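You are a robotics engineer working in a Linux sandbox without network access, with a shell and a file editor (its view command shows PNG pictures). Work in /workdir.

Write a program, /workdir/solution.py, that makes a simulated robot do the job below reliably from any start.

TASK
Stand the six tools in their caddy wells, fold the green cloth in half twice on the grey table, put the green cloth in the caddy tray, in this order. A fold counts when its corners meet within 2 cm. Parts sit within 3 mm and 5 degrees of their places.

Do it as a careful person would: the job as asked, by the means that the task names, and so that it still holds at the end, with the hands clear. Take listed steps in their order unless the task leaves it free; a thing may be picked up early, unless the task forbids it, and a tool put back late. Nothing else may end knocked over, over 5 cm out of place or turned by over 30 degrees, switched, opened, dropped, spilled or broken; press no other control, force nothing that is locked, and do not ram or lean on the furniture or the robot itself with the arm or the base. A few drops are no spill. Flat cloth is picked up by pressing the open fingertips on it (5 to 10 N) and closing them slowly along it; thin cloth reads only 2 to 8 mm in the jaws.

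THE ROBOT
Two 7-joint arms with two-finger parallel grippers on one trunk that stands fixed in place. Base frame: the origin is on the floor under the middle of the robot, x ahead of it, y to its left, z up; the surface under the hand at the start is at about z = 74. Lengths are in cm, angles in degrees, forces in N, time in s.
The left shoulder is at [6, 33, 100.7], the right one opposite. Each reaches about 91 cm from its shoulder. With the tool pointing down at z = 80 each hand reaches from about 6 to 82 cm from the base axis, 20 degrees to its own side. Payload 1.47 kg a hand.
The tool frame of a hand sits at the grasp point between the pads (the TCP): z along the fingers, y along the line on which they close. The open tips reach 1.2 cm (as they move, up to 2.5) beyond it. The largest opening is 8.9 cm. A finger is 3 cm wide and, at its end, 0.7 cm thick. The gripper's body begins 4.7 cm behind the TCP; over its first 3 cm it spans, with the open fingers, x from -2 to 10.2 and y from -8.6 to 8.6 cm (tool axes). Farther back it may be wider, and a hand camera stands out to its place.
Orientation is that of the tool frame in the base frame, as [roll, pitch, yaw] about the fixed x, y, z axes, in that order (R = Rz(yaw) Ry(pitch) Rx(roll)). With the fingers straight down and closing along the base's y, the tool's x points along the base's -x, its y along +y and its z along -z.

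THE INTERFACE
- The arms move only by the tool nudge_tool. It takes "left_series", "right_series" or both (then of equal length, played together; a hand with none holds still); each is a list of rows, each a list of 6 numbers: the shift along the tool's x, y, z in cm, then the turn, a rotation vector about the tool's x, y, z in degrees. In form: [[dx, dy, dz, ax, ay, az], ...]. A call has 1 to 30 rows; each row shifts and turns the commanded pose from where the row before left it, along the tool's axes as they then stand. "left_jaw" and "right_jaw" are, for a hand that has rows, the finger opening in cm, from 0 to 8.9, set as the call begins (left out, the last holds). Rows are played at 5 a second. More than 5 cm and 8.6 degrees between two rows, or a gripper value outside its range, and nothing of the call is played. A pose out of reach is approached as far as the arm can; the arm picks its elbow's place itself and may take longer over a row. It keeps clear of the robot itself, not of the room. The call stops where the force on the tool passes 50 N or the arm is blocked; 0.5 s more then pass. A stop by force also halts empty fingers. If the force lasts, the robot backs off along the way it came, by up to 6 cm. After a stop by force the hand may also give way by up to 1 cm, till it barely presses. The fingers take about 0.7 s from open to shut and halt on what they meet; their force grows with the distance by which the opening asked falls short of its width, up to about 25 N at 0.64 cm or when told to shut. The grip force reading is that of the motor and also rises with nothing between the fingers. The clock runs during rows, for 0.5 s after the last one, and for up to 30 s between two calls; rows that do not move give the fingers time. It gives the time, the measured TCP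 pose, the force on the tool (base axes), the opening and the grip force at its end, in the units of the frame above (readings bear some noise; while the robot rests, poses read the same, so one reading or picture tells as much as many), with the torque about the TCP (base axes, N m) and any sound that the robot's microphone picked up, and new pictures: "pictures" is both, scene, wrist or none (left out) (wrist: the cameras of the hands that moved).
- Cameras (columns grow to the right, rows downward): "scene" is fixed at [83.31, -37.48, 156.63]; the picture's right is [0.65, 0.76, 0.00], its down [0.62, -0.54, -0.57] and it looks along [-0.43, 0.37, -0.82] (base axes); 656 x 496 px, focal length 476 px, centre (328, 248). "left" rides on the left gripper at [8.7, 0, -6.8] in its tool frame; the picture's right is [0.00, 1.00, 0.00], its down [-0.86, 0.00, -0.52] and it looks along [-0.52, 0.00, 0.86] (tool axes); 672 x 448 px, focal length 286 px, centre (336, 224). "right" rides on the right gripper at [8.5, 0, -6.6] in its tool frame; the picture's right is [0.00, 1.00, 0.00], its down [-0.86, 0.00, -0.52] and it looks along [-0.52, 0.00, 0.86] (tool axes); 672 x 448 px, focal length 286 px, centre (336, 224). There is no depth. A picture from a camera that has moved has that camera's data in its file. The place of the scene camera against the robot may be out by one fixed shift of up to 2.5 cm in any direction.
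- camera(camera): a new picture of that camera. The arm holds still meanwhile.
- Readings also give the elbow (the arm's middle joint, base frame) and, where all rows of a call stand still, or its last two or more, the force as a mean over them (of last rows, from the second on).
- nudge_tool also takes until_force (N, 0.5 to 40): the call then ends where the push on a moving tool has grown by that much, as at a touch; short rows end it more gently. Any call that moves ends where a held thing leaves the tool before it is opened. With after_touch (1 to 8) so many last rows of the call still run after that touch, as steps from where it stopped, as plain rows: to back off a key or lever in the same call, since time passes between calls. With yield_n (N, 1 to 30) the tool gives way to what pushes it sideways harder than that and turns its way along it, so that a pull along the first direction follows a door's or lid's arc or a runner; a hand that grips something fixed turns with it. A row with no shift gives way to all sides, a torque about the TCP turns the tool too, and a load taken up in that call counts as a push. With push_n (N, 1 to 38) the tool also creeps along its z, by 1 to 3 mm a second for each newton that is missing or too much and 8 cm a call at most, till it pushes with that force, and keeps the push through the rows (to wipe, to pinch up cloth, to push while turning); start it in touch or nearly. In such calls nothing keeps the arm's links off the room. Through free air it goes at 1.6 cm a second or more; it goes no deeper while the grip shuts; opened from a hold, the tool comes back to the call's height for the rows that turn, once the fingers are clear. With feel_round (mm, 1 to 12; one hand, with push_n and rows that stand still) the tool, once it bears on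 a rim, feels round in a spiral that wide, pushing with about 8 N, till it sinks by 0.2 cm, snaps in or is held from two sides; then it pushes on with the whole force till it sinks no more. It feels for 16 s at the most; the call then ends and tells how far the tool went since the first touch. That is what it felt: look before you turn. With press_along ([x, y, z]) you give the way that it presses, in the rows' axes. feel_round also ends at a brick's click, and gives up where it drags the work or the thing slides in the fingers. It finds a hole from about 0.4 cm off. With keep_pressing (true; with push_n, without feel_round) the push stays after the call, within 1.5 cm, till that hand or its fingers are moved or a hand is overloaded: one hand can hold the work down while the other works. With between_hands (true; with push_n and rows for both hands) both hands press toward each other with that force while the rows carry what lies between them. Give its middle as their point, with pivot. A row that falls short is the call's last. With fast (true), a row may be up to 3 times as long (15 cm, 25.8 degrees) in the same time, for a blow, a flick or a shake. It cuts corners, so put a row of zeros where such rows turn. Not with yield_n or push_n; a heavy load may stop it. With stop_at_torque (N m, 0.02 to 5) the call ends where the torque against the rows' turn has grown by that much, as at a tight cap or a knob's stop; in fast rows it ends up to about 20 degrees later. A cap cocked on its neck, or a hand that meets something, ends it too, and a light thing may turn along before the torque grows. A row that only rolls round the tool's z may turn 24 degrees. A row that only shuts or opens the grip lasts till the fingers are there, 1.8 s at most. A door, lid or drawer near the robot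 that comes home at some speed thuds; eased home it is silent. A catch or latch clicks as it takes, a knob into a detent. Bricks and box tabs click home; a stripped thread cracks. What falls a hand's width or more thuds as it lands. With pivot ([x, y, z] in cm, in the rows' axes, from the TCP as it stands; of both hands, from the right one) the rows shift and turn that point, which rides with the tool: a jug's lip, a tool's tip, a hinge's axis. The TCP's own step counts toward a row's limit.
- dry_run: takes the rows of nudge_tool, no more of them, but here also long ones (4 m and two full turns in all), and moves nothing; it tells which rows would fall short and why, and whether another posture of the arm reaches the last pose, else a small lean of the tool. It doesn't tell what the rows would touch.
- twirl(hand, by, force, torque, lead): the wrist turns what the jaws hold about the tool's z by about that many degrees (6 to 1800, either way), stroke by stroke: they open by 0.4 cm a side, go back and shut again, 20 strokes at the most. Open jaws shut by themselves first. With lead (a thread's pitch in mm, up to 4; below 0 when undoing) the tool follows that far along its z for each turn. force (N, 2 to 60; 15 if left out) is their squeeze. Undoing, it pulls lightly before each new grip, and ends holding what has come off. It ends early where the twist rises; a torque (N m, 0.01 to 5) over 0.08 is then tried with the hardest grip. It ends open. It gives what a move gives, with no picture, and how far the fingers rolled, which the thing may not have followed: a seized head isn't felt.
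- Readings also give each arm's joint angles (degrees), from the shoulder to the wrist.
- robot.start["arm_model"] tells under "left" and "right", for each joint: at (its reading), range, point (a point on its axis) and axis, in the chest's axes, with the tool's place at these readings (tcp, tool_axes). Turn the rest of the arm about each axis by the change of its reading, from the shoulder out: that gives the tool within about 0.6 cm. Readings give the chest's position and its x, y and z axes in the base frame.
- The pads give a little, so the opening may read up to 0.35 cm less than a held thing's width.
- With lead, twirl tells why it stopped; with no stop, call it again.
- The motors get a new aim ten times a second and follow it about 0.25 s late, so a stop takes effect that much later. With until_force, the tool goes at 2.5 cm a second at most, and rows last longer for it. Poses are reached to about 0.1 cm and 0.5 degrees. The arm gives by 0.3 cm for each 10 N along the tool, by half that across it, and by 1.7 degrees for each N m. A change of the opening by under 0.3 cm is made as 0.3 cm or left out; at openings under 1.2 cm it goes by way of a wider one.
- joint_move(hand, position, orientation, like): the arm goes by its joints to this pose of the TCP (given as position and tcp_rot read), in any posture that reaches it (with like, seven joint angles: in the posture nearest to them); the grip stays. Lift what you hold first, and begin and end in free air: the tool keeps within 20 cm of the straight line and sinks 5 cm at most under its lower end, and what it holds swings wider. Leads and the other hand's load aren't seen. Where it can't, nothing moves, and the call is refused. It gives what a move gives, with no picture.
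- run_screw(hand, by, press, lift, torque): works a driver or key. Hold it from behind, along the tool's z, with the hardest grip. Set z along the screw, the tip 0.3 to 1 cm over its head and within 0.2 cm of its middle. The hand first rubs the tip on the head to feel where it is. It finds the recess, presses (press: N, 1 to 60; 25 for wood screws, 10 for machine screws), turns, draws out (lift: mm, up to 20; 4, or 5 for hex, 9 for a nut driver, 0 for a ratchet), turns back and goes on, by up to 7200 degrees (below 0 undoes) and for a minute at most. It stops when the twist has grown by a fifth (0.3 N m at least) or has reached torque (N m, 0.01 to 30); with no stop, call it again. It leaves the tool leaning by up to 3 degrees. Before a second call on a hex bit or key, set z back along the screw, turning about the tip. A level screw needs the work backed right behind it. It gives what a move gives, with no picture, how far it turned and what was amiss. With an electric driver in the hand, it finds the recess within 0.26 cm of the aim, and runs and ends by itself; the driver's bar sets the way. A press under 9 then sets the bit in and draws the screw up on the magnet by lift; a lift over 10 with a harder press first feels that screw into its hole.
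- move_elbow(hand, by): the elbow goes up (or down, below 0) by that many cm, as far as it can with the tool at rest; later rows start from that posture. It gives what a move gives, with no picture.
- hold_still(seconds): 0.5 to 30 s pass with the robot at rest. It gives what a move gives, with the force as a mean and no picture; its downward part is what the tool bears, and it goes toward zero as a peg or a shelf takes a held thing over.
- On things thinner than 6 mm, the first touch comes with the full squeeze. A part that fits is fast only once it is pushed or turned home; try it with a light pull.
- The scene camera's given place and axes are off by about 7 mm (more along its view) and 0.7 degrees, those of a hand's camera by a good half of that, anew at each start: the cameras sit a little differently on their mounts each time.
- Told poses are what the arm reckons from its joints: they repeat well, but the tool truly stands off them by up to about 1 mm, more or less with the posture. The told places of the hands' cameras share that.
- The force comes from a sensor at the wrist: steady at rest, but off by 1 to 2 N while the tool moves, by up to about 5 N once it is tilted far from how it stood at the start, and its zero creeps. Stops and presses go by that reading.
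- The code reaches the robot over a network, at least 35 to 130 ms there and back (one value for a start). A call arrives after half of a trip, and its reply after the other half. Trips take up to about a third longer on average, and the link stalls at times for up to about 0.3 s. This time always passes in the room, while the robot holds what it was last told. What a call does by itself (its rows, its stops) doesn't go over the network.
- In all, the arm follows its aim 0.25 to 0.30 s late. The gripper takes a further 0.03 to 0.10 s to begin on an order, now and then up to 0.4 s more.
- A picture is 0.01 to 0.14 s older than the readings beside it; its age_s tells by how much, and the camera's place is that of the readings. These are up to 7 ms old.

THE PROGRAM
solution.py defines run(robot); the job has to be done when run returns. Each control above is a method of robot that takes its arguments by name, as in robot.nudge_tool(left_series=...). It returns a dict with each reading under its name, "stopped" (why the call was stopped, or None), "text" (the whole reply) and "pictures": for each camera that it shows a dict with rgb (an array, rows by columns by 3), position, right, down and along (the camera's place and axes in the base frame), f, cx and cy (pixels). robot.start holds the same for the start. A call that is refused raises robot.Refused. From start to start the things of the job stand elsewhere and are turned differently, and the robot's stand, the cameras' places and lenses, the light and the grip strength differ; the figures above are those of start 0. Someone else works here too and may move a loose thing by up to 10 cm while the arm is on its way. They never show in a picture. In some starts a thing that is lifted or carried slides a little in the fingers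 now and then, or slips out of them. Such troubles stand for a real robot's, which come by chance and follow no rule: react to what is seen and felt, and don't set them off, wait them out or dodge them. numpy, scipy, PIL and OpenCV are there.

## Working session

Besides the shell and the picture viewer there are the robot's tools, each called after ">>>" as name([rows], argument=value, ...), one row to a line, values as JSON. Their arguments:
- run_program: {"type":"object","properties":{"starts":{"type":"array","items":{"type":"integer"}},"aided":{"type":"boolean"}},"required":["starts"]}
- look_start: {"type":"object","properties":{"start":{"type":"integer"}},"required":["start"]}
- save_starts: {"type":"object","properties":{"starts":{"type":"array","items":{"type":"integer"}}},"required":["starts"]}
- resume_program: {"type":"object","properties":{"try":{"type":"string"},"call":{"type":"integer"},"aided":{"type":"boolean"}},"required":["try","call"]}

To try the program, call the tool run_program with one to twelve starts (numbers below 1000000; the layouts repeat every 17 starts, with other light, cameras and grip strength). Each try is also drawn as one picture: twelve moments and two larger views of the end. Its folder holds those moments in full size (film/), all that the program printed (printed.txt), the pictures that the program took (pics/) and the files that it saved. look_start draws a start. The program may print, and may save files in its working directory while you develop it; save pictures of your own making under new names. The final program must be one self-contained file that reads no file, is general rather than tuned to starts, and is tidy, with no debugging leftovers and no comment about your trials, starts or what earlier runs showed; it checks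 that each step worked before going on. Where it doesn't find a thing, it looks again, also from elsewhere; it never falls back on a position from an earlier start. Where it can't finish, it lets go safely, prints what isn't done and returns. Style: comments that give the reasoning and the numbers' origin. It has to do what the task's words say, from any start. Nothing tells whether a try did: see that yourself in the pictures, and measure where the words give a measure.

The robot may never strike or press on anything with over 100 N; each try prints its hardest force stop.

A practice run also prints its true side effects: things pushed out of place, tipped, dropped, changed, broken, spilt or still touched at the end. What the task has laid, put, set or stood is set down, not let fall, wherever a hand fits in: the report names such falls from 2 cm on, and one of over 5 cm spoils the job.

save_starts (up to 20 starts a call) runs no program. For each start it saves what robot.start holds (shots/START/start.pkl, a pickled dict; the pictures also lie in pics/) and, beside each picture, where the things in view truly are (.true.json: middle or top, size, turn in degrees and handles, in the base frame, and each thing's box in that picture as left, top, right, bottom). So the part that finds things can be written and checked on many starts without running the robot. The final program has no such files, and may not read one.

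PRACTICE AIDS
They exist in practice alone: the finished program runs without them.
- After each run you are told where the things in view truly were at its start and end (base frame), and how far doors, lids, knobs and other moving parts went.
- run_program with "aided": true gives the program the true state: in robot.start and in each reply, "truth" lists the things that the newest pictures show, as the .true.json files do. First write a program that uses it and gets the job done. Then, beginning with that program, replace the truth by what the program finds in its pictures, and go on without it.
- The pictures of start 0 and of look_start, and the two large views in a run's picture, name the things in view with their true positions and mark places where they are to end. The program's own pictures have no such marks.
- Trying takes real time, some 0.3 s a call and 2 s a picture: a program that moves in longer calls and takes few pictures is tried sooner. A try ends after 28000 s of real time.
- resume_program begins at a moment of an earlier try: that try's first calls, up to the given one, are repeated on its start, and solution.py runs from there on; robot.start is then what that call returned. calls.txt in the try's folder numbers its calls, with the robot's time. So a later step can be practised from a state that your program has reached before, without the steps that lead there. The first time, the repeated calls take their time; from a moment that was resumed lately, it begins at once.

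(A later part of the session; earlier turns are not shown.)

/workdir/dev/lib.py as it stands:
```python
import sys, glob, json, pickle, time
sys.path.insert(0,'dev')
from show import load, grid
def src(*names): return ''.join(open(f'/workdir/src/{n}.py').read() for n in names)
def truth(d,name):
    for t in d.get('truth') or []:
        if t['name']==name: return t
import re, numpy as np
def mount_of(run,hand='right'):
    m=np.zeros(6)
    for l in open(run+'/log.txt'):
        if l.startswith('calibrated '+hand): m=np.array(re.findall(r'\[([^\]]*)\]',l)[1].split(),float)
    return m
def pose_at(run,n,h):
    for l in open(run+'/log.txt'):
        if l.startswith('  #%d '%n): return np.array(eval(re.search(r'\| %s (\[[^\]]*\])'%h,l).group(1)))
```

```bash
cd /workdir && for s in 111 128 145 115 132 149; do echo "=== $s"; grep -E "^(==|\*\*|STRETCH|SETBACK|  EAR|  ears|  FETCH|  DRAG|END|   flaw)" runs/050_start$s/log.txt | grep -v -E "aim1|edge|gripped" | cut -c1-150; done
```

```text
=== 111
** variant 7.9 0
== spread 223 8
STRETCH 23.682869966174138 0.23 0.23 1 tips 
== spread 735 29
STRETCH 23.12041052676111 0.23 0.21 1 tips 
== spread 791 47
STRETCH 19.49515717261305 0.23 0.23 -1 side 
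  ears A0.2/0.2^0.3 B0.7/0.3 C0.9/0.1 D0.6/0.3^0.5
== spread 966 66
   flaw [31.43 30.44 31.14 29.76] [0.3  0.16 0.27 0.13] 0.9
STRETCH 20.96717960636465 0.23 0.23 1 side 
  ears A0.6/0.5 B0.6/0.4 C0.2/0.4 D0.6/0.3
== spread 981 85
   flaw [31.7  31.34 31.43 30.84] [0.33 0.48 0.35 0.38] 1.1
== fold1 496 [16.01 31.73  0.47] MEET [0.2, 0.3, 31.3, 31.4, 31.4, 31.5] [-17.72  34.19] 105
** sides 1 [32.26 16.01 30.84 15.78] [0.38 0.33 0.16 0.23] [-0.1 -0.1  0.1] [-0.1 -0.1  0.3]
== fold1 489 [15.83 31.24  0.31] MEET [0.2, 0.3, 30.9, 30.9, 31.0, 31.0] [-17.53  53.53] 116
** sides 1 [31.83 15.97 30.91 15.73] [0.43 0.53 0.4  0.19] [-0.  -0.1  0.2] [-0.1  0.   0.3]
== fold2 250 [16.1  15.87  0.5 ] MEET [0.2, 2.7, 2.9, 4.1, 6.7, 6.9] [-24.5   49.68] 128
** sides 2 [15.58 15.74 16.29 15.92] [0.36 0.36 0.35 0.16] [ 2.2 -6.4  0.3] [ 1.2 -2.4  0.3] [-0.1  0.1  0.2] max 6.9
** REDO
** variant 5.5 4.5
  DRAG [-10.5  21. ]
== spread 254 136
STRETCH 15.917080685224073 0.47 0.21 1 tips 
== spread 670 156
STRETCH 33.93558077407997 0.21 0.29 -1 tips 
== spread 585 181
  DRAG [1.5 9. ]
== spread 594 188
STRETCH 22.974914544677425 0.23 0.36 -1 side 
== spread 588 207
STRETCH 21.963957531940096 0.29 0.31 -1 side 
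END time
=== 128
** variant 7.9 0
== spread 223 8
STRETCH 24.292650186564135 0.32 0.29 1 tips 
== spread 529 28
STRETCH 24.057518242108035 0.35 0.24 1 tips 
== spread 528 52
STRETCH 19.772321975937363 0.35 0.24 -1 side 
  ears A0.5/0.6^0.2 B0.6/0.1 C0.5/0.4^0.7 D1.4/0.4^2.2
== spread 974 71
   flaw [30.97 31.06 31.54 31.25] [0.44 0.56 0.1  0.39] 0.9
== fold1 519 [16.86 32.19  1.48] MEET [1.7, 3.3, 29.6, 30.9, 31.3, 32.6] [-18.29  33.9 ] 91
** sides 1 [33.33 16.69 31.32 15.74] [0.79 1.66 0.33 0.16] [-3.  -1.4  0. ] [ 0.  -1.7  0. ]
== fold1 502 [16.75 31.08  1.2 ] MEET [1.7, 3.4, 29.4, 30.0, 31.1, 31.7] [-17.37  53.2 ] 104
** sides 1 [31.61 16.84 31.   15.53] [0.78 0.39 0.79 0.14] [-2.9 -0.5  1.6] [ 0.  -1.7  0. ]
SETBACK the fingers didn't get all layers flat
== fold1 500 [16.68 31.06  1.16] MEET [1.7, 3.7, 29.4, 29.6, 31.1, 31.3] [-17.38  53.18] 116
** sides 1 [31.31 16.87 31.1  15.53] [0.81 0.17 1.01 0.12] [-3.   0.3  2.1] [ 0.  -1.7  0. ]
== fold2 263 [16.36 16.89  1.29] MEET [1.7, 3.3, 3.4, 3.8, 3.8, 4.1] [-24.55  49.03] 128
** sides 2 [15.67 18.19 17.66 17.1 ] [0.99 2.15 0.89 0.24] [-2.  -1.8  2.7] [ 0.7 -3.3  0.4] [-1.7 -0.   0. ] max 4.1
** REDO
** variant 5.5 4.5
  DRAG [-9. 21.]
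== spread 263 136
STRETCH 15.675060653426799 0.29 0.48 1 tips 
== spread 356 155
  DRAG [-4.5  9. ]
== spread 421 162
STRETCH 22.354072115070593 0.24 0.35 1 side 
== spread 549 181
  DRAG [-10.5   1.5]
== spread 553 188
STRETCH 26.299974551080716 0.32 0.32 1 tips 
== spread 401 206
STRETCH 27.904360529507056 0.19 0.32 1 tips 
END time
=== 145
** variant 7.9 0
== spread 223 8
STRETCH 23.633729031354417 0.41 0.24 1 tips 
== spread 517 28
STRETCH 27.193049677767817 0.32 0.27 1 tips 
== spread 448 52
STRETCH 25.30422602769247 0.24 0.24 1 tips 
  ears A3.3/0.6^1.1 B2.7/0.4^0.5 C0.5/0.3^0.6 D0.2/0.3
== spread 877 70
STRETCH 20.940477951387713 0.24 0.24 -1 side 
  ears A0.4/0.1 B0.2/0.0 C0.6/0.4^0.5 D0.3/0.3^0.3
== spread 994 89
   flaw [30.99 30.9  31.8  31.87] [0.28 0.09 0.01 0.41] 0.9
== fold1 507 [16.08 32.06  0.98] MEET [0.6, 1.3, 31.2, 31.7, 31.8, 32.3] [-17.83  34.22] 109
** sides 1 [32.31 15.57 31.95 15.75] [0.11 0.81 1.53 0.51] [-1.1 -0.6  0. ] [ 0.  -0.5  0.3]
== fold1 497 [16.05 31.43  0.73] MEET [0.6, 1.3, 31.1, 31.4, 31.6, 31.9] [-17.65  53.26] 120
** sides 1 [31.38 15.55 31.56 15.65] [0.09 0.18 1.36 0.51] [-1.  -0.3  0.8] [-0.  -0.5  0.3]
== fold2 255 [16.45 15.84  0.99] MEET [0.7, 1.3, 1.9, 5.1, 5.3, 5.4] [-25.14  49.02] 132
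** sides 2 [15.45 16.56 16.05 16.48] [1.76 0.62 0.45 0.22] [-1.4 -0.7  1.1] [ 0.6 -5.2  0.4] [-0.6  0.   0.3] max 5.4
** REDO
** variant 5.5 4.5
  DRAG [-9.  22.5]
== spread 257 140
STRETCH 15.087330794405858 0.27 0.68 1 tips 
== spread 358 159
  DRAG [-21.    1.5]
== spread 381 167
STRETCH 24.71208083768161 0.24 0.24 1 tips 
== spread 773 187
STRETCH 21.13244292979231 0.24 0.15 -1 side 
  ears A0.5/0.4^0.8 B1.1/0.4^0.5 C1.2/1.2^0.5 D3.9/4.9
== spread 878 206
STRETCH 21.020476608687193 0.24 0.24 -1 side 
END time
=== 115
** variant 6.5 3.5
== spread 233 8
STRETCH 27.107982161890437 0.4 0.2 1 tips 
== spread 565 35
  DRAG [-19.5  -1.5]
== spread 666 43
STRETCH 20.941189666844917 0.24 0.24 1 side 
  ears A0.2/0.2^0.6 B0.3/0.3^0.3 C0.3/0.4 D0.3/0.3
== spread 979 62
   flaw [30.55 31.67 31.54 30.84] [0.2  0.34 0.44 0.26] 0.9
STRETCH 20.979086619957283 0.24 0.24 -1 side 
  ears A0.4/0.4 B0.3/0.5 C0.3/0.5 D0.3/0.1
== spread 980 81
   flaw [31.25 30.72 31.66 31.49] [0.38 0.13 0.5  0.48] 1.1
== fold1 499 [16.07 31.94  0.94] MEET [1.8, 1.9, 30.5, 31.6, 31.7, 32.8] [-14.14  35.66] 101
** sides 1 [33.04 14.33 31.39 16.35] [1.22 0.57 0.04 0.05] [ 1.3 -1.2  0. ] [-1.5  1.1  0.2]
== fold1 487 [15.97 31.46  1.02] MEET [1.7, 2.0, 30.0, 31.0, 31.1, 32.2] [-12.73  57.79] 114
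** sides 1 [32.1  14.31 31.4  16.23] [1.31 0.91 0.24 0.06] [ 1.2 -1.2  0.4] [-1.6  1.1  0.2]
== fold2 264 [16.57 16.62  1.03] MEET [1.2, 1.5, 1.9, 2.0, 2.7, 2.9] [-20.74  54.25] 126
** sides 2 [16.79 16.79 16.12 14.97] [0.56 1.22 0.49 0.49] [ 0.2 -0.8  0.9] [-1.4  0.2  0.5] [1.1 1.6 0.2] max 2.9
** REDO
** variant 7.9 0
  DRAG [-9.  19.5]
== spread 262 134
STRETCH 14.817258147923468 0.96 0.28 1 tips 
== spread 345 153
  DRAG [-19.5   1.5]
== spread 365 161
STRETCH 29.064298784157916 0.24 0.24 -1 tips 
== spread 367 179
STRETCH 31.32621999618834 0.2 0.24 -1 tips 
== spread 436 199
STRETCH 19.865922017039374 0.2 0.32 1 side 
  ears A0.2/0.3 B3.6/2.7 C0.7/0.7 D0.4/0.3
== spread 904 220
STRETCH 20.980913657314744 0.28 0.24 -1 side 
END time
=== 132
** variant 5.5 4.5
== spread 232 8
STRETCH 27.647882151263854 0.2 0.26 1 tips 
== spread 807 34
STRETCH 20.908962013283034 0.23 0.2 -1 side 
  ears A0.1/0.3 B0.3/0.4 C0.7/0.3^0.3 D0.6/0.4
== spread 979 53
   flaw [31.15 31.03 31.31 31.74] [0.27 0.37 0.31 0.42] 0.9
== fold1 496 [15.85 31.64  0.87] MEET [0.8, 1.0, 30.9, 31.3, 31.6, 32.0] [-15.97  34.77] 73
** sides 1 [32.02 16.36 31.61 15.91] [0.13 0.51 0.47 0.12] [-0.9  0.5  0.1] [0.  0.7 0.4]
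== fold1 486 [15.79 31.19  0.96] MEET [0.9, 1.1, 30.4, 31.0, 31.2, 31.8] [-12.73  57.08] 86
** sides 1 [31.38 16.01 31.29 15.95] [0.27 0.78 0.04 0.2 ] [-0.8  0.6  0.5] [0.  0.8 0.4]
== fold2 251 [16.15 15.85  0.42] MEET [0.9, 0.9, 1.2, 1.5, 1.6, 1.8] [-20.21  53.89] 98
** sides 2 [15.97 16.27 15.79 15.64] [0.22 0.64 0.49 0.26] [-0.2 -1.2  0.8] [-0.9 -0.6  0.6] [ 0.8 -0.1  0.3] max 1.8
** REDO
** variant 6.5 3.5
  DRAG [-9.  19.5]
== spread 255 106
STRETCH 15.253693435747156 0.23 0.4 1 tips 
== spread 378 125
STRETCH 26.435552929178602 0.2 0.23 -1 side 
== spread 578 144
STRETCH 20.891603058293253 0.26 0.26 1 side 
  ears A0.1/0.2^0.4 B0.6/0.0 C0.6/0.3^0.3 D0.6/0.2^0.3
== spread 984 163
   flaw [30.83 31.49 31.59 30.1 ] [0.04 0.29 0.21 0.15] 0.8999999999999999
STRETCH 20.823387356330226 0.23 0.23 -1 side 
  ears A0.2/0.5 B0.3/0.1 C0.7/0.6 D0.6/0.2^0.3
== spread 987 182
   flaw [30.93 31.19 31.99 31.18] [0.07 0.58 0.18 0.49] 1.0999999999999999
== fold1 510 [16.33 32.06  0.72] MEET [1.5, 3.1, 30.0, 31.3, 31.5, 32.7] [-16.71  34.92] 202
** sides 1 [33.09 17.24 31.22 15.67] [0.32 1.67 0.32 0.14] [2.9 1.2 0.4] [-0.4  1.4  0.2]
== fold1 497 [16.33 31.3   0.79] MEET [1.6, 3.0, 29.7, 30.9, 31.2, 32.3] [-13.11  57.91] 211
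** sides 1 [31.83 17.15 31.15 15.57] [0.34 1.12 0.22 0.21] [-2.8 -1.1  0.4] [-0.5  1.5  0.2]
== fold2 259 [16.29 16.28  1.21] MEET [0.9, 0.9, 1.6, 2.1, 2.9, 3.3] [-21.17  54.51] 223
** sides 2 [16.74 15.78 16.18 16.06] [0.33 1.31 0.16 0.18] [2.5 2.2 0.4] [1.7 2.3 0.1] [1.  1.9 0. ] max 3.3
END folded
=== 149
** variant 5.5 4.5
== spread 231 8
SETBACK the cloth isn't where it was
== spread 222 11
STRETCH 18.648237029946955 0.27 0.27 1 tips 
== spread 579 38
  DRAG [-15.  -3.]
== spread 672 45
STRETCH 39.862101757382 0.2 0.24 -1 tips 
== spread 528 64
  DRAG [ 0. 12.]
== spread 532 71
STRETCH 21.041824871093425 0.27 0.24 1 side 
  ears A0.2/0.6 B0.8/0.7 C0.5/0.5 D3.5/4.0
== spread 891 92
STRETCH 23.877024738577695 0.41 0.24 1 tips 
== spread 724 110
STRETCH 19.988768582552538 0.27 0.92 -1 side 
  ears A0.4/0.0^1.0 B0.3/0.5 C3.3/0.1^1.0 D1.8/0.7^2.8
== spread 904 136
STRETCH 19.63073023513157 0.27 0.24 1 side 
  ears A0.6/0.3^1.1 B0.2/0.2^0.4 C0.4/0.2^0.4 D0.7/0.3^1.0
== spread 985 155
   flaw [30.87 31.64 31.65 30.83] [0.17 0.28 0.27 0.25] 0.9
== fold1 515 [16.26 32.21  0.61] MEET [1.7, 2.3, 30.6, 30.8, 31.6, 31.9] [-15.64  34.72] 175
** sides 1 [32.68 16.2  31.57 16.14] [0.21 0.95 0.03 0.12] [1.9 0.2 1.3] [1.3 1.  0.6]
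== fold1 505 [16.16 31.66  0.59] MEET [1.6, 2.2, 30.4, 30.9, 31.2, 31.8] [-12.18  56.69] 188
** sides 1 [32.06 16.19 31.19 15.96] [0.26 1.1  0.09 0.06] [1.9 0.6 1. ] [1.2 0.9 0.4]
== fold2 263 [15.8  17.3   1.03] MEET [0.5, 1.7, 2.2, 3.0, 3.2, 4.0] [-23.51  52.69] 200
** sides 2 [17.39 14.91 16.89 15.74] [0.2  0.92 0.08 0.71] [ 1.  -1.7  0.9] [ 0.9 -1.3  0.6] [-0.9 -3.9  0.2] max 4.0
END folded
```

```bash
cd /workdir && for s in 118 135 152 119 123 131; do echo "=== $s"; grep -E "^(==|\*\*|STRETCH|SETBACK|  EAR|  ears|  FETCH|  DRAG|END|   flaw)" runs/050_start$s/log.txt | grep -v -E "aim1|edge|gripped" | cut -c1-150; done; tail -qn1 runs/050_start*/log.txt; grep -h -E "^  #" runs/050_start118/log.txt | tail -1 | cut -c1-60
```

```text
=== 118
** variant 7.9 0
== spread 193 8
STRETCH 22.86396808473314 0.24 0.32 1 tips 
== spread 789 28
STRETCH 39.342428171621826 0.24 0.24 -1 tips 
== spread 491 48
STRETCH 20.950978157799717 0.24 0.19 1 side 
  ears A0.4/0.4 B0.7/0.9^0.4 C0.3/0.3^0.3 D0.4/0.3
== spread 934 67
   flaw [31.1  31.14 30.53 29.22] [0.41 0.35 0.27 0.88] 0.9
STRETCH 20.87355939721549 0.24 0.24 -1 side 
  ears A0.4/0.5 B0.5/0.4^0.7 C0.2/0.2^0.5 D0.3/0.2
== spread 984 86
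   flaw [31.28 30.89 31.7  31.62] [0.23 0.21 0.36 0.51] 1.1
== fold1 501 [16.33 31.73  0.8 ] MEET [0.5, 1.2, 30.6, 30.9, 31.6, 31.9] [32.06 25.78] 106
** sides 1 [32.67 15.81 30.71 15.78] [0.11 0.61 0.14 0.18] [-0.3 -1.   0.5] [-0.4 -0.3  0.2]
== fold1 498 [16.17 31.42  0.64] MEET [0.6, 1.3, 30.4, 30.8, 31.3, 31.7] [58.27 35.87] 117
** sides 1 [31.89 15.95 30.92 15.7 ] [0.03 0.61 0.17 0.15] [-0.3 -0.9  0.9] [-0.4 -0.4  0.2]
== fold2 258 [16.23 16.09  0.5 ] MEET [0.5, 0.5, 0.8, 0.8, 0.9, 0.9] [53.09 42.11] 129
** sides 2 [16.16 15.98 16.07 16.08] [0.71 0.25 0.37 0.19] [0.  0.3 0.9] [0.4 0.3 0.2] [-0.4  0.3  0.1] max 0.9
** REDO
** variant 5.5 4.5
  DRAG [-9. 24.]
== spread 259 137
STRETCH 15.14613857853189 0.51 0.4 1 tips 
== spread 396 156
  DRAG [-15.   6.]
== spread 489 163
STRETCH 21.072695374049548 0.4 0.35 -1 side 
== spread 500 182
STRETCH 21.135320012839266 0.51 0.32 -1 side 
== spread 499 201
STRETCH 20.894427209592315 0.29 0.24 1 side 
  ears A0.5/0.5 B0.5/0.3^0.4 C0.2/0.2^0.2 D0.5/0.3
== spread 984 220
   flaw [31.68 31.46 31.19 30.88] [0.32 0.45 0.3  0.2 ] 1.1
== fold1 504 [15.94 31.91  0.48] MEET [0.7, 1.3, 30.8, 31.2, 31.4, 31.7] [32.41 25.37] 240
** sides 1 [31.79 15.74 31.83 15.89] [0.32 0.42 0.42 0.17] [-1.1 -0.5  0.4] [-0.3  0.4  0.5]
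== fold1 497 [15.97 31.52  0.45] MEET [0.7, 1.3, 30.8, 31.2, 31.3, 31.7] [56.52 34.44] 247
** sides 1 [31.86 15.8  31.13 15.87] [0.37 0.49 0.43 0.15] [-1.  -0.5  0.7] [-0.3  0.4  0.5]
== fold2 264 [16.13 16.53  0.49] MEET [0.7, 1.0, 1.6, 1.9, 2.2, 2.7] [50.99 41.01] 259
** sides 2 [16.65 16.05 16.31 16.25] [0.14 0.87 0.04 0.41] [-1.1 -0.5  1. ] [-1.5 -1.4  0.8] [0.5 0.3 0.4] max 2.7
END folded
=== 135
** variant 6.5 3.5
== spread 193 8
STRETCH 23.157048624241966 0.25 0.28 1 tips 
== spread 771 28
STRETCH 24.916454776253715 0.25 0.25 1 tips 
== spread 758 52
STRETCH 20.906842630365794 0.33 0.25 -1 side 
  ears A0.2/0.1^0.8 B0.1/0.1^1.0 C0.5/0.3^0.4 D0.8/0.3^1.1
== spread 986 71
   flaw [31.41 30.48 31.31 31.64] [0.3  0.12 0.1  0.3 ] 0.9
STRETCH 20.957369422312325 0.25 0.25 1 side 
  ears A0.3/0.4^0.5 B0.4/0.2^1.3 C0.5/0.2^0.6 D0.6/0.3^1.0
== spread 977 90
   flaw [31.67 30.69 31.15 30.98] [0.26 0.4  0.15 0.21] 1.1
== fold1 500 [15.87 31.67  0.38] MEET [1.0, 1.6, 30.4, 30.8, 31.1, 31.5] [31.46 25.07] 110
** sides 1 [31.7  15.59 31.73 16.19] [0.24 0.38 0.18 0.3 ] [ 0.2 -0.7  1.4] [-0.1  0.4  0.9]
== fold1 494 [15.94 31.36  0.55] MEET [1.0, 2.2, 30.5, 30.9, 31.0, 31.3] [57.01 35.42] 121
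** sides 1 [31.16 15.84 31.26 16.19] [0.25 0.35 0.29 0.27] [ 0.2 -0.3  2.2] [-0.1  0.5  0.9]
== fold2 254 [16.09 16.11  0.51] MEET [0.6, 1.0, 1.1, 5.3, 5.4, 5.4] [51.63 41.62] 133
** sides 2 [16.25 16.19 15.92 15.54] [0.59 0.85 0.11 0.21] [ 0.1 -0.1  1.1] [0.5 0.2 0.8] [ 1.8 -5.1  0.3] max 5.4
** REDO
** variant 7.9 0
  DRAG [-10.5  22.5]
== spread 256 141
STRETCH 15.010488920693358 0.6 0.68 1 tips 
== spread 419 160
STRETCH 23.20040373544288 0.4 0.33 -1 side 
== spread 490 179
STRETCH 21.163138324663166 0.53 0.25 1 side 
== spread 436 198
STRETCH 23.012479603077853 0.33 0.33 -1 side 
== spread 454 217
STRETCH 20.113454833492955 0.45 0.35 -1 side 
END time
=== 152
** variant 7.9 0
== spread 194 8
STRETCH 23.368364777910884 0.24 0.41 1 tips 
== spread 808 29
STRETCH 22.75127725476146 0.27 0.27 1 side 
== spread 784 55
STRETCH 33.40517217465332 0.41 0.24 -1 tips 
== spread 542 73
STRETCH 20.981989112896844 0.24 0.27 1 side 
  ears A0.2/0.1 B0.3/0.3^0.4 C0.7/0.4^0.3 D6.1/3.6
== spread 939 92
STRETCH 20.924504884230323 0.27 0.24 1 side 
  ears A0.3/0.1 B0.4/0.1^0.6 C0.7/0.4 D0.2/0.5
== spread 986 111
   flaw [30.8  31.76 31.22 30.49] [0.48 0.43 0.09 0.09] 1.1
== fold1 515 [16.54 32.22  0.91] MEET [1.4, 2.9, 29.5, 30.8, 31.3, 32.6] [31.82 25.82] 131
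** sides 1 [32.92 15.98 31.42 17.15] [1.61 0.36 0.31 0.24] [-0.3 -1.3  0.4] [-1.6  1.8  1.7]
== fold1 495 [16.46 31.16  1.  ] MEET [2.0, 2.9, 29.4, 30.6, 31.2, 32.3] [58.09 35.71] 142
** sides 1 [31.69 15.87 30.26 17.15] [1.85 0.29 0.88 0.21] [-0.3 -1.1  1.6] [-1.7  1.7  1.6]
== fold2 270 [16.75 16.63  1.08] MEET [1.6, 2.0, 2.9, 3.0, 3.4, 3.8] [52.41 42.35] 154
** sides 2 [16.51 17.62 16.47 16.26] [1.04 1.57 0.25 0.07] [1.9 1.6 1.6] [-0.9  1.1  0.7] [ 0.9 -1.8  0.1] max 3.8
END folded
=== 119
** variant 6.5 3.5
== spread 259 8
STRETCH 30.888505323794725 0.24 0.28 -1 tips 
== spread 530 35
STRETCH 21.117292474163303 0.28 0.28 1 side 
  ears A0.8/0.7 B0.2/0.3^0.4 C0.8/0.3^0.4 D0.6/0.4^0.5
== spread 969 63
   flaw [30.62 31.68 31.77 30.82] [0.35 0.75 0.25 0.27] 0.9
== fold1 502 [16.13 31.79  0.61] MEET [0.6, 1.1, 30.7, 31.2, 31.5, 32.0] [42.99  4.31] 83
** sides 1 [32.53 16.16 31.23 15.79] [0.63 0.54 0.38 0.3 ] [-0.2 -0.8  0.7] [-0.4 -0.5  0. ]
== fold1 495 [16.01 31.43  0.47] MEET [0.7, 1.5, 30.7, 31.1, 31.2, 31.6] [68.81 -3.44] 94
** sides 1 [31.55 16.19 31.23 15.72] [0.63 0.4  0.33 0.28] [-0.1 -0.4  1.4] [-0.5 -0.5  0. ]
== fold2 253 [16.08 16.17  0.91] MEET [0.6, 1.5, 1.7, 1.9, 2.6, 2.7] [68.19  5.27] 106
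** sides 2 [15.32 15.75 16.34 16.31] [0.39 0.26 0.21 0.36] [-1.5 -0.   2.3] [-0.8 -1.   0.8] [-0.4  0.5  0. ] max 2.7
** REDO
** variant 7.9 0
  DRAG [-10.5  22.5]
== spread 255 114
STRETCH 15.129270218527104 0.32 0.24 1 tips 
== spread 333 132
STRETCH 24.90474532556729 0.24 0.36 1 tips 
== spread 476 156
SETBACK the cloth slipped out
== spread 238 169
STRETCH 20.894063285289462 0.36 0.32 1 tips 
== spread 250 187
STRETCH 26.898218168515978 0.28 0.28 1 tips 
== spread 454 206
STRETCH 27.882299431892065 0.24 0.24 1 tips 
END time
=== 123
** variant 7.9 0
== spread 207 8
STRETCH 21.55075903132309 0.24 0.24 1 tips 
== spread 769 27
  DRAG [ 0. -3.]
== spread 846 34
  DRAG [-1.5 -3. ]
  ears A0.3/0.1 B0.1/0.2 C0.1/0.4 D14.6/8.9
== spread 869 41
STRETCH 20.939372416638506 0.28 0.24 -1 side 
  ears A0.3/0.3 B0.4/0.4 C0.2/0.4 D0.4/0.3
== spread 986 60
   flaw [31.56 30.51 31.74 31.64] [0.26 0.29 0.38 0.39] 0.9
STRETCH 22.324239262591675 0.24 0.24 -1 side 
  ears A0.1/0.5 B0.2/0.4 C0.5/0.3 D0.9/0.2
== spread 986 86
   flaw [29.65 31.73 31.81 31.35] [0.22 0.27 0.42 0.48] 1.1
STRETCH 21.004459664025457 0.24 0.24 1 side 
  ears A0.2/0.4 B2.9/3.7 C0.6/0.3^0.5 D0.1/0.1
== spread 979 105
   flaw [31.07 30.89 30.52 31.33] [0.1  0.31 3.71 0.42] 1.3
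STRETCH 20.92305471745771 0.28 0.24 -1 side 
  ears A0.1/0.4 B2.2/1.8 C3.1/0.6 D0.3/0.3
== spread 971 124
  EAR 1.7828575722293662 [ 57.21 -53.61] []
  ears A0.2/0.4 B2.0/1.6 C3.2/0.7 D0.3/0.4
== spread 976 132
  EAR 1.5671054640026718 [ 57.73 -54.22] [np.float64(1.7828575722293662)]
SETBACK the cloth slipped out
== spread 260 148
STRETCH 25.553871878459482 0.4 0.2 1 tips 
== spread 523 167
  DRAG [-16.5   0. ]
== spread 558 174
SETBACK stopped in row 14 (left hand): the held thing left the tool; the commanded pose is now the measured one
== spread 264 188
STRETCH 21.36860926424433 0.24 0.4 1 tips 
== spread 531 206
STRETCH 19.944845821218237 0.44 0.24 -1 side 
END time
=== 131
** variant 7.9 0
== spread 203 8
STRETCH 29.48064520561357 0.24 0.24 -1 tips 
== spread 699 40
  DRAG [ 3.  -1.5]
== spread 718 47
STRETCH 20.8490403710145 0.16 0.24 1 side 
  ears A0.3/0.3^0.2 B0.8/0.4^0.3 C0.7/0.3^0.6 D0.7/0.5
== spread 970 66
   flaw [31.62 31.06 30.99 30.52] [0.48 0.25 0.41 0.26] 0.9
STRETCH 20.981251565398264 0.2 0.24 -1 side 
  ears A0.3/0.3 B0.5/0.4^0.3 C0.4/0.2^0.3 D1.8/0.8
== spread 968 85
   flaw [29.76 30.91 31.95 28.5 ] [0.83 0.33 0.37 0.21] 1.1
STRETCH 20.974806768953947 0.24 0.24 1 side 
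  ears A0.5/0.5 B0.6/0.4^0.3 C0.5/0.2^0.5 D0.2/0.4^0.6
== spread 982 104
   flaw [31.12 31.29 31.7  30.36] [0.38 0.48 0.36 0.23] 1.3
== fold1 504 [15.96 32.11  0.69] MEET [1.0, 1.0, 30.6, 31.4, 31.4, 32.2] [ -4.39 -36.71] 124
** sides 1 [32.6  16.13 31.41 15.7 ] [0.46 0.68 0.23 0.59] [-0.2 -0.8  0.6] [ 0.4 -0.8  0.4]
== fold1 485 [15.86 31.03  0.66] MEET [0.9, 1.9, 30.3, 30.6, 31.0, 31.3] [-15.12 -58.07] 135
** sides 1 [30.9  15.98 30.51 15.73] [0.48 0.47 0.73 0.51] [-0.1  0.4  1.9] [ 0.4 -0.7  0.4]
== fold2 257 [16.38 16.12  0.73] MEET [0.9, 1.9, 2.7, 4.9, 5.3, 5.6] [ -6.66 -59.64] 147
** sides 2 [15.95 16.57 16.75 16.53] [0.93 0.15 0.48 0.11] [-2.1 -0.1  1.7] [-0.4 -5.3  0.6] [-0.7 -0.4  0.4] max 5.6
** REDO
** variant 5.5 4.5
  DRAG [-10.5  24. ]
== spread 260 155
STRETCH 15.481845249495409 0.24 0.6 1 tips 
== spread 356 174
STRETCH 22.321775492119983 0.24 0.4 -1 side 
== spread 464 195
STRETCH 21.0533249234141 0.28 0.24 1 side 
  ears A0.2/0.0^0.3 B0.9/0.3^0.4 C0.5/0.4^0.8 D1.3/0.6^0.7
== spread 943 214
   flaw [28.84 30.36 31.13 30.48] [0.26 0.36 0.63 0.04] 1.2999999999999998
STRETCH 22.32846368572112 0.28 0.24 -1 side 
END time
END time
END time
END folded
END time
END time
END time
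END time
END folded
END time
END time
END folded
END folded
  #259 nudge w3494 t634.7 right_jaw=8.9  | r [39.48, -55.23,
```

```bash
cd /workdir && for s in runs/049_start*; do echo "=== $s"; grep -E "^(== fold|\*\* sides|\*\* tray|SETBACK|END|DONE)" $s/log.txt | cut -c1-170; done; cat dev/crop.py
```

```text
=== runs/049_start102
== fold1 501 [15.98 32.13  0.92] MEET [1.1, 1.7, 30.0, 30.7, 30.9, 31.7] [43.57  3.42] 182
** sides 1 [32.67 15.45 31.48 16.05] [0.36 0.79 0.28 0.5 ] [-0.8 -0.7  0.4] [-1.3 -0.9  0.7]
== fold1 488 [15.98 31.25  0.88] MEET [1.8, 2.0, 30.1, 30.1, 31.1, 31.2] [67.87 -4.27] 193
** sides 1 [31.41 15.51 30.79 16.06] [0.36 0.39 0.3  0.54] [-0.8  0.1  1.8] [-1.3 -1.   0.7]
== fold2 254 [16.12 16.07  0.49] MEET [0.6, 1.4, 1.6, 1.7, 1.8, 1.9] [67.64  3.55] 205
** sides 2 [15.78 16.61 16.13 15.84] [0.38 0.94 0.46 0.36] [-1.2  0.2  1.4] [-1.   1.3  0.3] [-1.6  1.   0.3] max 1.9
== fold2 252 [16.02 16.    0.52] MEET [0.5, 1.5, 1.6, 1.6, 1.8, 1.8] [ 70.44 -10.2 ] 212
** sides 2 [15.55 16.41 15.99 15.98] [0.49 0.94 0.39 0.47] [-0.1 -1.1  1.4] [-0.3 -0.4  0.1] [ 1.1 -1.2  0.1] max 1.8
== fold2 261 [16.31 16.37  0.58] MEET [0.7, 1.1, 1.1, 1.2, 1.4, 1.5] [-1.45 -3.53] 236
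** sides 2 [15.6  15.63 16.49 16.57] [0.44 0.05 0.69 0.17] [ 0.1 -0.5  1. ] [-0.8  0.4  0.7] [-0.4  0.9  0.5] max 1.5
DONE 607.9
=== runs/049_start103
== fold1 504 [16.11 31.85  0.47] MEET [1.0, 1.1, 30.4, 31.2, 31.2, 32.0] [-29.44 -23.91] 157
** sides 1 [32.61 16.22 31.33 15.78] [0.69 0.33 0.27 0.22] [-0.4  0.8  0.5] [-0.2  0.8  0.8]
== fold1 495 [16.03 31.4   0.67] MEET [1.0, 1.2, 30.2, 31.1, 31.2, 32.1] [-47.78 -25.22] 170
** sides 1 [31.8  16.04 30.95 15.77] [0.68 0.34 0.03 0.23] [-0.3  1.   0. ] [-0.4  0.9  0.7]
== fold2 254 [16.51 15.9   1.4 ] MEET [0.6, 1.0, 1.1, 1.2, 1.3, 2.0] [-42.33 -31.9 ] 182
** sides 2 [16.02 16.82 15.91 14.82] [0.16 0.57 0.28 0.08] [ 1.1 -0.4  0.5] [2.  0.2 0.2] [ 1.1 -0.   0. ] max 2.0
== fold2 252 [16.45 15.94  1.33] MEET [1.1, 1.1, 1.2, 1.3, 1.6, 2.0] [-53.39 -22.16] 189
** sides 2 [15.92 16.56 16.   13.91] [0.08 0.8  0.26 0.05] [-0.1 -0.2  1.3] [0.7 0.4 0.7] [-1.1  0.   0.1] max 2.0
== fold2 273 [16.68 16.99  1.62] MEET [0.6, 1.2, 1.9, 2.2, 2.5, 2.7] [ 1.95 -3.19] 211
** sides 2 [16.78 14.91 16.51 16.36] [0.51 0.39 0.12 0.11] [0.7 0.  0.9] [-1.4  1.6  0.5] [-1.6  1.   0.5] max 2.7
DONE 525.1
=== runs/049_start104
== fold1 496 [16.17 31.48  0.67] MEET [0.3, 1.0, 31.2, 31.5, 31.5, 31.8] [-37.89 -11.38] 163
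** sides 1 [32.28 16.07 30.51 15.77] [0.51 0.43 0.34 0.08] [ 0.1 -0.3  0.9] [-0.1  0.3  0.1]
== fold1 486 [16.19 30.83  0.92] MEET [0.3, 0.9, 31.2, 31.4, 31.5, 31.8] [-62.32   0.42] 176
** sides 1 [31.96 16.11 29.93 15.72] [0.5  0.6  0.2  0.09] [ 0.2 -0.2  0.9] [-0.1  0.3  0.1]
== fold1 485 [16.13 30.88  0.97] MEET [0.3, 1.0, 31.2, 31.4, 31.5, 31.7] [-62.46   0.65] 185
** sides 1 [31.79 16.09 29.9  15.71] [0.53 0.54 0.19 0.09] [ 0.2 -0.2  1. ] [-0.1  0.3  0.1]
== fold2 250 [16.11 15.81  0.58] MEET [0.4, 0.8, 1.1, 1.1, 1.3, 1.4] [-61.48  -6.97] 197
** sides 2 [15.68 16.02 16.   15.22] [0.2  0.47 0.29 0.25] [-0.5 -0.5  1.1] [0.3 0.2 0.1] [-0.6 -0.5  0. ] max 1.4
== fold2 249 [15.98 15.94  0.71] MEET [0.2, 0.7, 0.9, 1.2, 1.3, 1.3] [-65.97   5.79] 204
** sides 2 [15.73 16.35 16.12 15.42] [0.51 0.49 0.35 0.2 ] [-0.4 -0.   1.3] [-0.6 -0.3  0.2] [0.1 0.2 0.1] max 1.3
== fold2 251 [15.95 16.01  0.64] MEET [0.3, 0.7, 0.8, 1.3, 1.4, 1.6] [-65.4    6.11] 211
** sides 2 [15.97 16.2  16.15 15.58] [0.54 0.52 0.34 0.19] [-0.2  0.2  1.6] [-0.6 -0.1  0.4] [0.1 0.1 0.2] max 1.6
== fold2 267 [16.92 16.36  1.58] MEET [0.4, 0.5, 1.0, 1.3, 1.4, 1.8] [ 0.75 -3.81] 235
** sides 2 [15.59 17.53 16.73 15.9 ] [0.06 0.39 2.24 0.06] [-0.9  0.4  0.2] [-1.4  0.3  0.2] [0.4 0.1 0.1] max 1.8
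DONE 578.7
=== runs/049_start105
== fold1 508 [16.12 32.    0.41] MEET [0.8, 1.4, 31.0, 31.0, 31.7, 31.8] [-33.03   1.22] 207
** sides 1 [32.22 15.85 31.49 15.9 ] [0.34 0.09 0.05 0.13] [-1.3 -0.   0.5] [-0.3 -0.7  0.3]
== fold1 492 [16.08 31.29  0.47] MEET [0.5, 1.5, 31.4, 31.4, 31.7, 31.7] [-55.92  16.13] 220
** sides 1 [32.07 15.79 30.54 15.94] [0.38 0.3  0.12 0.14] [-1.3  0.   0.8] [-0.3 -0.3  0.3]
== fold2 261 [16.12 16.38  0.34] MEET [0.5, 0.5, 0.8, 0.9, 1.0, 1.2] [-56.44   8.19] 232
** sides 2 [16.52 16.21 16.05 16.25] [0.48 0.29 0.37 0.21] [-0.2 -0.4  0.7] [-0.6  0.7  0.4] [-0.4  0.3  0.2] max 1.2
== fold2 258 [16.05 16.34  0.43] MEET [0.4, 0.8, 1.1, 1.1, 1.4, 1.4] [-58.35  22.34] 239
** sides 2 [16.34 16.22 16.01 16.18] [0.37 0.61 0.39 0.27] [-0.3 -0.3  1.3] [-0.4  0.4  0.5] [-0.5  0.9  0.5] max 1.4
== fold2 260 [17.06 16.03  1.85] MEET [0.7, 0.9, 1.0, 1.2, 2.0, 2.1] [ 1.21 -3.57] 263
** sides 2 [16.1  17.26 14.22 16.26] [0.32 0.13 0.76 0.76] [ 1.2 -1.   1.4] [ 0.5 -0.3  0.8] [-0.3  0.   0.6] max 2.1
DONE 638.8
=== runs/049_start106
== fold1 501 [16.11 31.66  0.46] MEET [0.4, 0.6, 31.3, 31.5, 31.7, 31.9] [ 7.59 37.11] 183
** sides 1 [32.2  16.13 31.44 15.92] [0.31 0.38 0.1  0.21] [-0.3  0.2  0.1] [0.4 0.4 0.2]
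== fold1 462 [16.34 29.96  1.91] MEET [0.4, 0.7, 30.9, 31.2, 31.4, 31.8] [13.49 45.74] 194
** sides 1 [32.27 17.48 27.4  15.96] [0.31 1.35 1.25 0.23] [-0.1  0.3  0.1] [0.4 0.5 0.2]
== fold1 443 [16.55 29.25  2.76] MEET [0.4, 0.7, 30.7, 31.1, 31.2, 31.6] [13.19 45.59] 201
** sides 1 [30.85 13.51 24.65 16.03] [0.35 1.08 0.68 0.31] [-0.   0.4  0.1] [0.4 0.5 0.2]
== fold1 422 [16.24 28.38  3.23] MEET [0.4, 0.7, 30.2, 30.6, 30.7, 31.1] [12.72 45.69] 208
SETBACK the cloth slipped out
END time
=== runs/049_start107
== fold1 500 [16.09 31.57  0.52] MEET [0.8, 0.9, 30.6, 31.3, 31.4, 32.1] [31.58  3.77] 152
** sides 1 [32.47 16.18 31.23 16.01] [0.29 0.59 0.45 0.23] [-0.1 -0.8  0.2] [-0.4 -0.7  0.3]
== fold1 484 [16.11 30.85  0.92] MEET [0.8, 1.0, 30.5, 30.7, 31.2, 31.4] [ 53.23 -10.45] 165
** sides 1 [31.26 16.12 29.96 15.9 ] [0.28 0.78 0.03 0.28] [-0.  -0.1  1. ] [-0.3 -0.7  0.3]
== fold2 255 [16.11 15.99  0.78] MEET [0.2, 0.7, 0.7, 0.8, 0.8, 1.4] [53.47 -2.43] 177
** sides 2 [15.81 16.17 16.25 16.16] [1.02 0.19 0.21 0.18] [-1.1  0.3  0.9] [-0.6  0.2  0.4] [-0.7  0.3  0.2] max 1.4
== fold2 257 [16.12 16.2   0.76] MEET [0.4, 0.4, 0.8, 0.8, 1.0, 1.4] [ 55.49 -16.45] 184
** sides 2 [15.91 15.78 16.32 16.15] [1.   0.12 0.22 0.2 ] [-1.   0.5  0.9] [-0.7  0.3  0.6] [-0.7  0.3  0.2] max 1.4
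== fold2 269 [16.46 16.65  0.98] MEET [0.2, 0.2, 0.9, 0.9, 1.0, 1.0] [-2.34 -3.68] 208
** sides 2 [16.71 15.82 16.22 16.29] [0.99 0.2  0.06 0.27] [-0.1 -0.1  0.2] [ 0.5 -0.9  0.2] [ 0.5 -0.8  0. ] max 1.0
DONE 524.6
=== runs/049_start109
== fold1 500 [16.15 31.61  0.63] MEET [0.2, 0.8, 31.0, 31.1, 31.8, 31.9] [-41.47  -2.91] 163
** sides 1 [32.49 15.6  31.42 15.81] [0.43 0.4  0.14 0.13] [-0.2 -0.8  0.1] [-0.2 -0.1  0.1]
== fold1 488 [16.14 31.02  0.87] MEET [0.2, 0.8, 30.9, 31.0, 31.4, 31.5] [-66.3    9.53] 176
** sides 1 [31.66 15.74 30.79 15.75] [0.44 0.68 0.04 0.17] [-0.  -0.5  0.6] [-0.2 -0.1  0.1]
== fold2 259 [16.25 16.22  0.9 ] MEET [0.1, 0.4, 1.0, 1.1, 1.1, 1.2] [-65.92   1.38] 188
** sides 2 [16.51 16.26 15.86 16.13] [0.96 0.36 0.21 0.26] [-0.3  0.4  1.1] [0.1 0.5 1. ] [-0.1  0.   0.1] max 1.2
== fold2 260 [16.28 16.22  0.78] MEET [0.2, 0.4, 1.2, 1.3, 1.4, 1.5] [-69.45  15.35] 195
** sides 2 [16.41 15.92 15.77 16.11] [0.97 0.2  0.11 0.15] [-0.3  0.6  1.4] [0.1 0.6 1.2] [-0.1  0.1  0.2] max 1.5
== fold2 275 [16.81 17.08  1.08] MEET [0.7, 0.9, 1.4, 2.0, 2.2, 2.8] [ 1.73 -3.84] 219
** sides 2 [15.76 17.64 17.34 15.99] [0.09 0.16 1.67 0.34] [ 2.2 -1.4  1.1] [ 1.7 -0.9  0.6] [ 0.5 -0.4  0.2] max 2.8
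DONE 559.9
=== runs/049_start111
== fold1 500 [16.11 31.8   0.76] MEET [1.4, 2.3, 29.6, 30.0, 31.6, 32.0] [-17.77  33.65] 257
** sides 1 [32.31 15.75 30.98 15.62] [0.65 0.43 0.26 0.31] [ 1.  -2.   0.5] [ 1.3 -0.4  0.2]
== fold1 492 [16.07 31.59  0.8 ] MEET [1.5, 2.0, 29.9, 30.5, 31.5, 32.2] [-15.99  50.79] 270
** sides 1 [32.25 15.91 30.4  15.66] [0.76 0.78 0.24 0.38] [ 0.9 -1.6  0.9] [ 1.4 -0.6  0.2]
== fold2 255 [16.34 16.17  1.28] MEET [1.5, 1.6, 1.7, 1.9, 1.9, 2.5] [-23.44  46.46] 282
** sides 2 [16.5  16.38 16.11 14.74] [0.3  0.4  0.52 0.87] [-1.2 -0.2  1.4] [ 0.9 -1.1  0.5] [-0.6 -1.6  0.2] max 2.5
== fold2 254 [16.27 16.15  1.21] MEET [1.6, 1.7, 1.9, 2.0, 2.0, 2.7] [-12.09  55.73] 289
** sides 2 [16.53 16.11 15.95 14.35] [0.19 0.44 0.41 0.54] [-1.3  0.2  1.6] [ 1.2 -0.8  1. ] [-0.6 -1.4  0.6] max 2.7
== fold2 260 [16.31 16.21  0.42] MEET [1.3, 1.4, 1.6, 2.6, 2.9, 3.0] [-0.19 -4.54] 311
** sides 2 [15.97 16.61 16.34 15.75] [0.08 0.47 0.42 0.38] [-0.6 -0.4  1.4] [ 2.2 -1.3  0.5] [-0.7 -1.1  0.2] max 3.0
DONE 788.4
=== runs/049_start114
== fold1 504 [16.16 31.89  0.6 ] MEET [0.7, 1.5, 30.7, 31.3, 31.6, 32.2] [ -4.47 -36.84] 149
** sides 1 [32.41 16.28 30.74 15.9 ] [0.35 0.92 0.15 0.11] [-1.1 -0.9  0.5] [-0.3 -0.6  0.3]
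== fold1 489 [16.17 30.98  0.64] MEET [0.7, 1.7, 30.6, 31.1, 31.2, 31.7] [-15.33 -55.22] 160
** sides 1 [31.42 16.23 30.01 15.9 ] [0.32 0.44 0.3  0.11] [-1.  -0.4  1.3] [-0.3 -0.6  0.3]
== fold2 253 [15.97 16.1   0.51] MEET [0.6, 0.7, 0.7, 0.8, 1.1, 1.2] [ -4.65 -56.58] 172
** sides 2 [16.17 15.94 16.   15.67] [0.43 0.68 0.49 0.12] [-0.7 -0.2  0.9] [-0.7  0.1  0.3] [-0.3  0.5  0.2] max 1.2
== fold2 256 [16.02 16.28  0.66] MEET [0.5, 0.7, 0.8, 0.9, 1.2, 1.4] [-21.38 -57.11] 179
** sides 2 [16.19 15.88 16.02 15.84] [0.56 0.64 0.41 0.06] [-0.8 -0.2  1.2] [-0.8  0.1  0.4] [-0.4  0.4  0.3] max 1.4
== fold2 262 [16.48 16.13  0.46] MEET [0.9, 0.9, 1.0, 1.3, 1.5, 1.9] [ 0.31 -4.13] 202
** sides 2 [15.97 16.33 15.97 16.28] [0.39 0.36 0.73 0.29] [ 0.9 -1.4  0.9] [ 0.6 -0.2  0.6] [-0.3 -0.6  0.6] max 1.9
DONE 494.6
=== runs/049_start115
== fold1 499 [16.28 31.42  1.  ] MEET [0.7, 2.8, 29.0, 29.7, 31.6, 32.3] [-16.25  34.39] 257
** sides 1 [32.6  16.19 30.83 15.73] [0.59 0.6  0.29 0.16] [-0.1  0.7  0.1] [1.1 2.6 0.2]
== fold1 490 [16.2  31.02  0.85] MEET [0.6, 2.9, 28.8, 29.3, 31.4, 31.9] [-12.8   56.09] 270
** sides 1 [31.47 16.06 30.93 15.63] [0.57 0.56 0.19 0.17] [-0.  -0.5  0.3] [1.2 2.7 0.2]
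== fold2 256 [16.44 16.09  1.26] MEET [1.0, 1.7, 1.7, 2.8, 3.0, 3.8] [-20.64  52.78] 282
** sides 2 [16.3  16.97 15.97 15.84] [1.15 0.48 0.41 0.06] [0.4 0.4 1.6] [-0.6  0.5  1.5] [ 2.5 -1.1  0.2] max 3.8
== fold2 259 [16.33 16.18  1.17] MEET [1.0, 2.0, 2.0, 2.8, 2.8, 3.7] [-8.29 60.62] 289
** sides 2 [16.37 16.66 16.04 15.91] [1.16 0.32 0.27 0.11] [0.5 0.6 1.8] [-0.5  0.8  1.8] [ 2.5 -1.   0.7] max 3.7
== fold2 256 [16.13 15.99  0.28] MEET [0.9, 1.5, 1.8, 2.2, 2.9, 3.1] [-0.49 -4.38] 312
** sides 2 [15.76 16.29 16.05 15.85] [0.22 0.3  0.22 0.17] [-0.9  1.3  1. ] [-2.4  1.3  0.8] [-2.8  1.3  0. ] max 3.1
DONE 781.0
=== runs/049_start116
== fold1 507 [16.09 32.02  0.42] MEET [0.7, 0.8, 30.9, 31.2, 31.6, 31.9] [ 9.63 39.76] 150
** sides 1 [32.14 16.29 31.63 16.05] [0.39 0.54 0.26 0.23] [-0.2 -0.7  0.4] [-0.5 -0.3  0.4]
== fold1 480 [16.06 30.61  1.26] MEET [0.8, 1.3, 31.0, 31.1, 31.4, 31.5] [24.45 60.17] 161
** sides 1 [30.93 16.11 29.09 16.03] [0.33 0.34 0.77 0.16] [-0.2 -0.1  1.3] [-0.5 -0.4  0.4]
SETBACK the fingers didn't get all layers flat
== fold1 477 [15.9  30.63  1.39] MEET [0.8, 1.9, 30.5, 30.9, 30.9, 31.3] [24.5  60.15] 171
** sides 1 [30.82 15.97 28.63 16.03] [0.32 0.27 0.23 0.2 ] [-0.3  0.5  1.8] [-0.5 -0.4  0.4]
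== fold2 257 [16.38 15.93  0.57] MEET [0.7, 1.5, 1.6, 2.0, 2.1, 2.5] [16.26 61.97] 183
** sides 2 [15.92 15.81 15.91 16.66] [0.82 0.13 0.28 0.09] [-2.   0.2  1.5] [-0.4  0.5  0.2] [-2.   0.4  0. ] max 2.5
== fold2 258 [16.37 16.13  0.53] MEET [0.8, 1.5, 1.9, 2.0, 2.2, 2.8] [30.85 61.74] 190
** sides 2 [16.01 15.69 16.01 16.72] [0.94 0.06 0.13 0.09] [-1.8  0.3  2.1] [-0.4  0.6  0.4] [-1.8  0.5  0.1] max 2.8
== fold2 261 [16.27 16.18  0.42] MEET [0.4, 0.7, 1.1, 1.4, 1.7, 1.7] [-1.02 -4.51] 213
** sides 2 [16.07 16.08 16.27 16.24] [0.2  0.55 0.31 0.19] [-0.5 -0.7  1.5] [0.3 0.1 0.2] [-0.7 -0.2  0.2] max 1.7
DONE 543.8
=== runs/049_start118
== fold1 504 [15.98 31.77  0.45] MEET [0.8, 3.4, 30.1, 30.6, 30.8, 31.4] [31.57 25.39] 265
** sides 1 [32.25 15.99 31.44 16.11] [0.56 0.68 0.11 0.03] [0.6 0.6 0. ] [-3.3 -1.   0.2]
== fold1 470 [16.15 30.1   1.19] MEET [0.9, 3.5, 29.9, 30.1, 30.9, 31.1] [55.49 33.36] 276
** sides 1 [32.02 16.36 28.21 16.3 ] [0.44 0.88 0.82 0.07] [-0.5 -0.2  0.7] [-3.3 -1.1  0.2]
SETBACK the fingers didn't get all layers flat
== fold1 472 [16.06 30.37  1.49] MEET [0.8, 3.5, 29.9, 30.0, 30.8, 30.9] [55.66 33.36] 286
** sides 1 [32.2  16.21 28.05 16.21] [0.47 1.01 0.57 0.04] [-0.5 -0.1  0.6] [-3.3 -1.1  0.2]
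== fold2 255 [16.12 16.19  0.49] MEET [0.3, 0.7, 0.8, 3.1, 3.1, 3.4] [47.99 41.04] 298
** sides 2 [16.28 16.22 16.03 15.33] [0.02 0.73 0.12 0.16] [-0.5  2.9  0.9] [-0.5  3.2  0.8] [-0.7  3.1  0.1] max 3.4
== fold2 257 [16.19 16.25  0.6 ] MEET [0.4, 0.9, 1.1, 3.2, 3.2, 3.3] [61.45 31.24] 306
** sides 2 [16.44 16.19 16.09 15.59] [0.13 0.8  0.12 0.18] [0.5 0.1 1. ] [0.2 0.2 0.8] [ 0.8 -3.   0.4] max 3.3
== fold2 264 [16.31 16.47  0.64] MEET [0.6, 1.1, 1.6, 2.8, 2.8, 3.4] [-1.66 -4.29] 330
** sides 2 [16.49 15.9  16.39 15.84] [0.03 0.39 0.11 0.42] [0.5 2.6 1.1] [-0.2  2.6  1.1] [-1.   3.2  0.6] max 3.4
DONE 804.4
"""crop.py cols scale run:calls[:cams] ... : crop round the green"""
from lib import *
import os, cv2
ims=[]; S=int(os.environ.get('S',400))
for a in sys.argv[2:]:
    parts=a.split(':')+['','']
    for run in sorted(glob.glob('runs/'+parts[0])):
        if parts[1].startswith('@'): sel=[int(l.split()[-1]) for l in open(run+'/log.txt') if l.startswith('** '+parts[1][1:])]
        else: sel=[n for t in parts[1].split(',') for n in range(int(t.partition('-')[0]),int(t.partition('-')[2] or t)+1)]
        for n in sel:
            if not glob.glob(f'{run}/r{n:03d}.pkl'): continue
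            d=load(f'{run}/r{n:03d}.pkl')
            for cam,p in d['pictures'].items():
                if cam[0] not in (parts[2] or 'r'): continue
                f=cv2.GaussianBlur(p['rgb'].astype(np.float32)/255,(0,0),1); m=((f[...,1]-np.maximum(f[...,0],f[...,2]))/(f[...,1]+.12)>0.2).astype(np.uint8)
                m=cv2.morphologyEx(m,cv2.MORPH_OPEN,np.ones((5,5)))
                if not m.any(): continue
                x,y,w,h=cv2.boundingRect(m); r=max(w,h)*0.56; s=S/2/r
                M=np.array([[s,0,S/2-s*(x+w/2)],[0,s,S/2-s*(y+h/2)]])
                im=cv2.warpAffine(np.ascontiguousarray(p['rgb'][...,::-1]),M,(S,S),flags=cv2.INTER_CUBIC); im=np.clip(im*1.25,0,255).astype(np.uint8)
                t=truth(d,'green cloth')
                if t:
                    for j,C in enumerate(np.array(t['own_corners'])):
                        v=C-p['position']; q=np.array([p['cx'],p['cy']])+p['f']*np.array([v@p['right'],v@p['down']])/(v@p['along']); q=M@np.r_[q,1]
                        cv2.circle(im,tuple(q.astype(int)),2,(0,0,255),-1); cv2.putText(im,'ABCD'[j],tuple((q+(4,-4)).astype(int)),0,0.4,(0,0,200),1)
                cv2.putText(im,run[5:8]+' s'+run[14:]+' #%d'%n+cam[0],(3,13),0,0.45,(0,0,0),1); ims.append(im)
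grid(ims,int(sys.argv[1]),1,'viz/a.png'); print(len(ims))
```

```bash
cd /workdir && S=380 python3 dev/crop.py 4 050_start111:128 050_start145:132 050_start118:129 050_start131:147 050_start115:126 050_start132:223 050_start135:133 050_start119:106 050_start132:98 050_start149:200 050_start118:259 050_start152:154
```

```text
12
```

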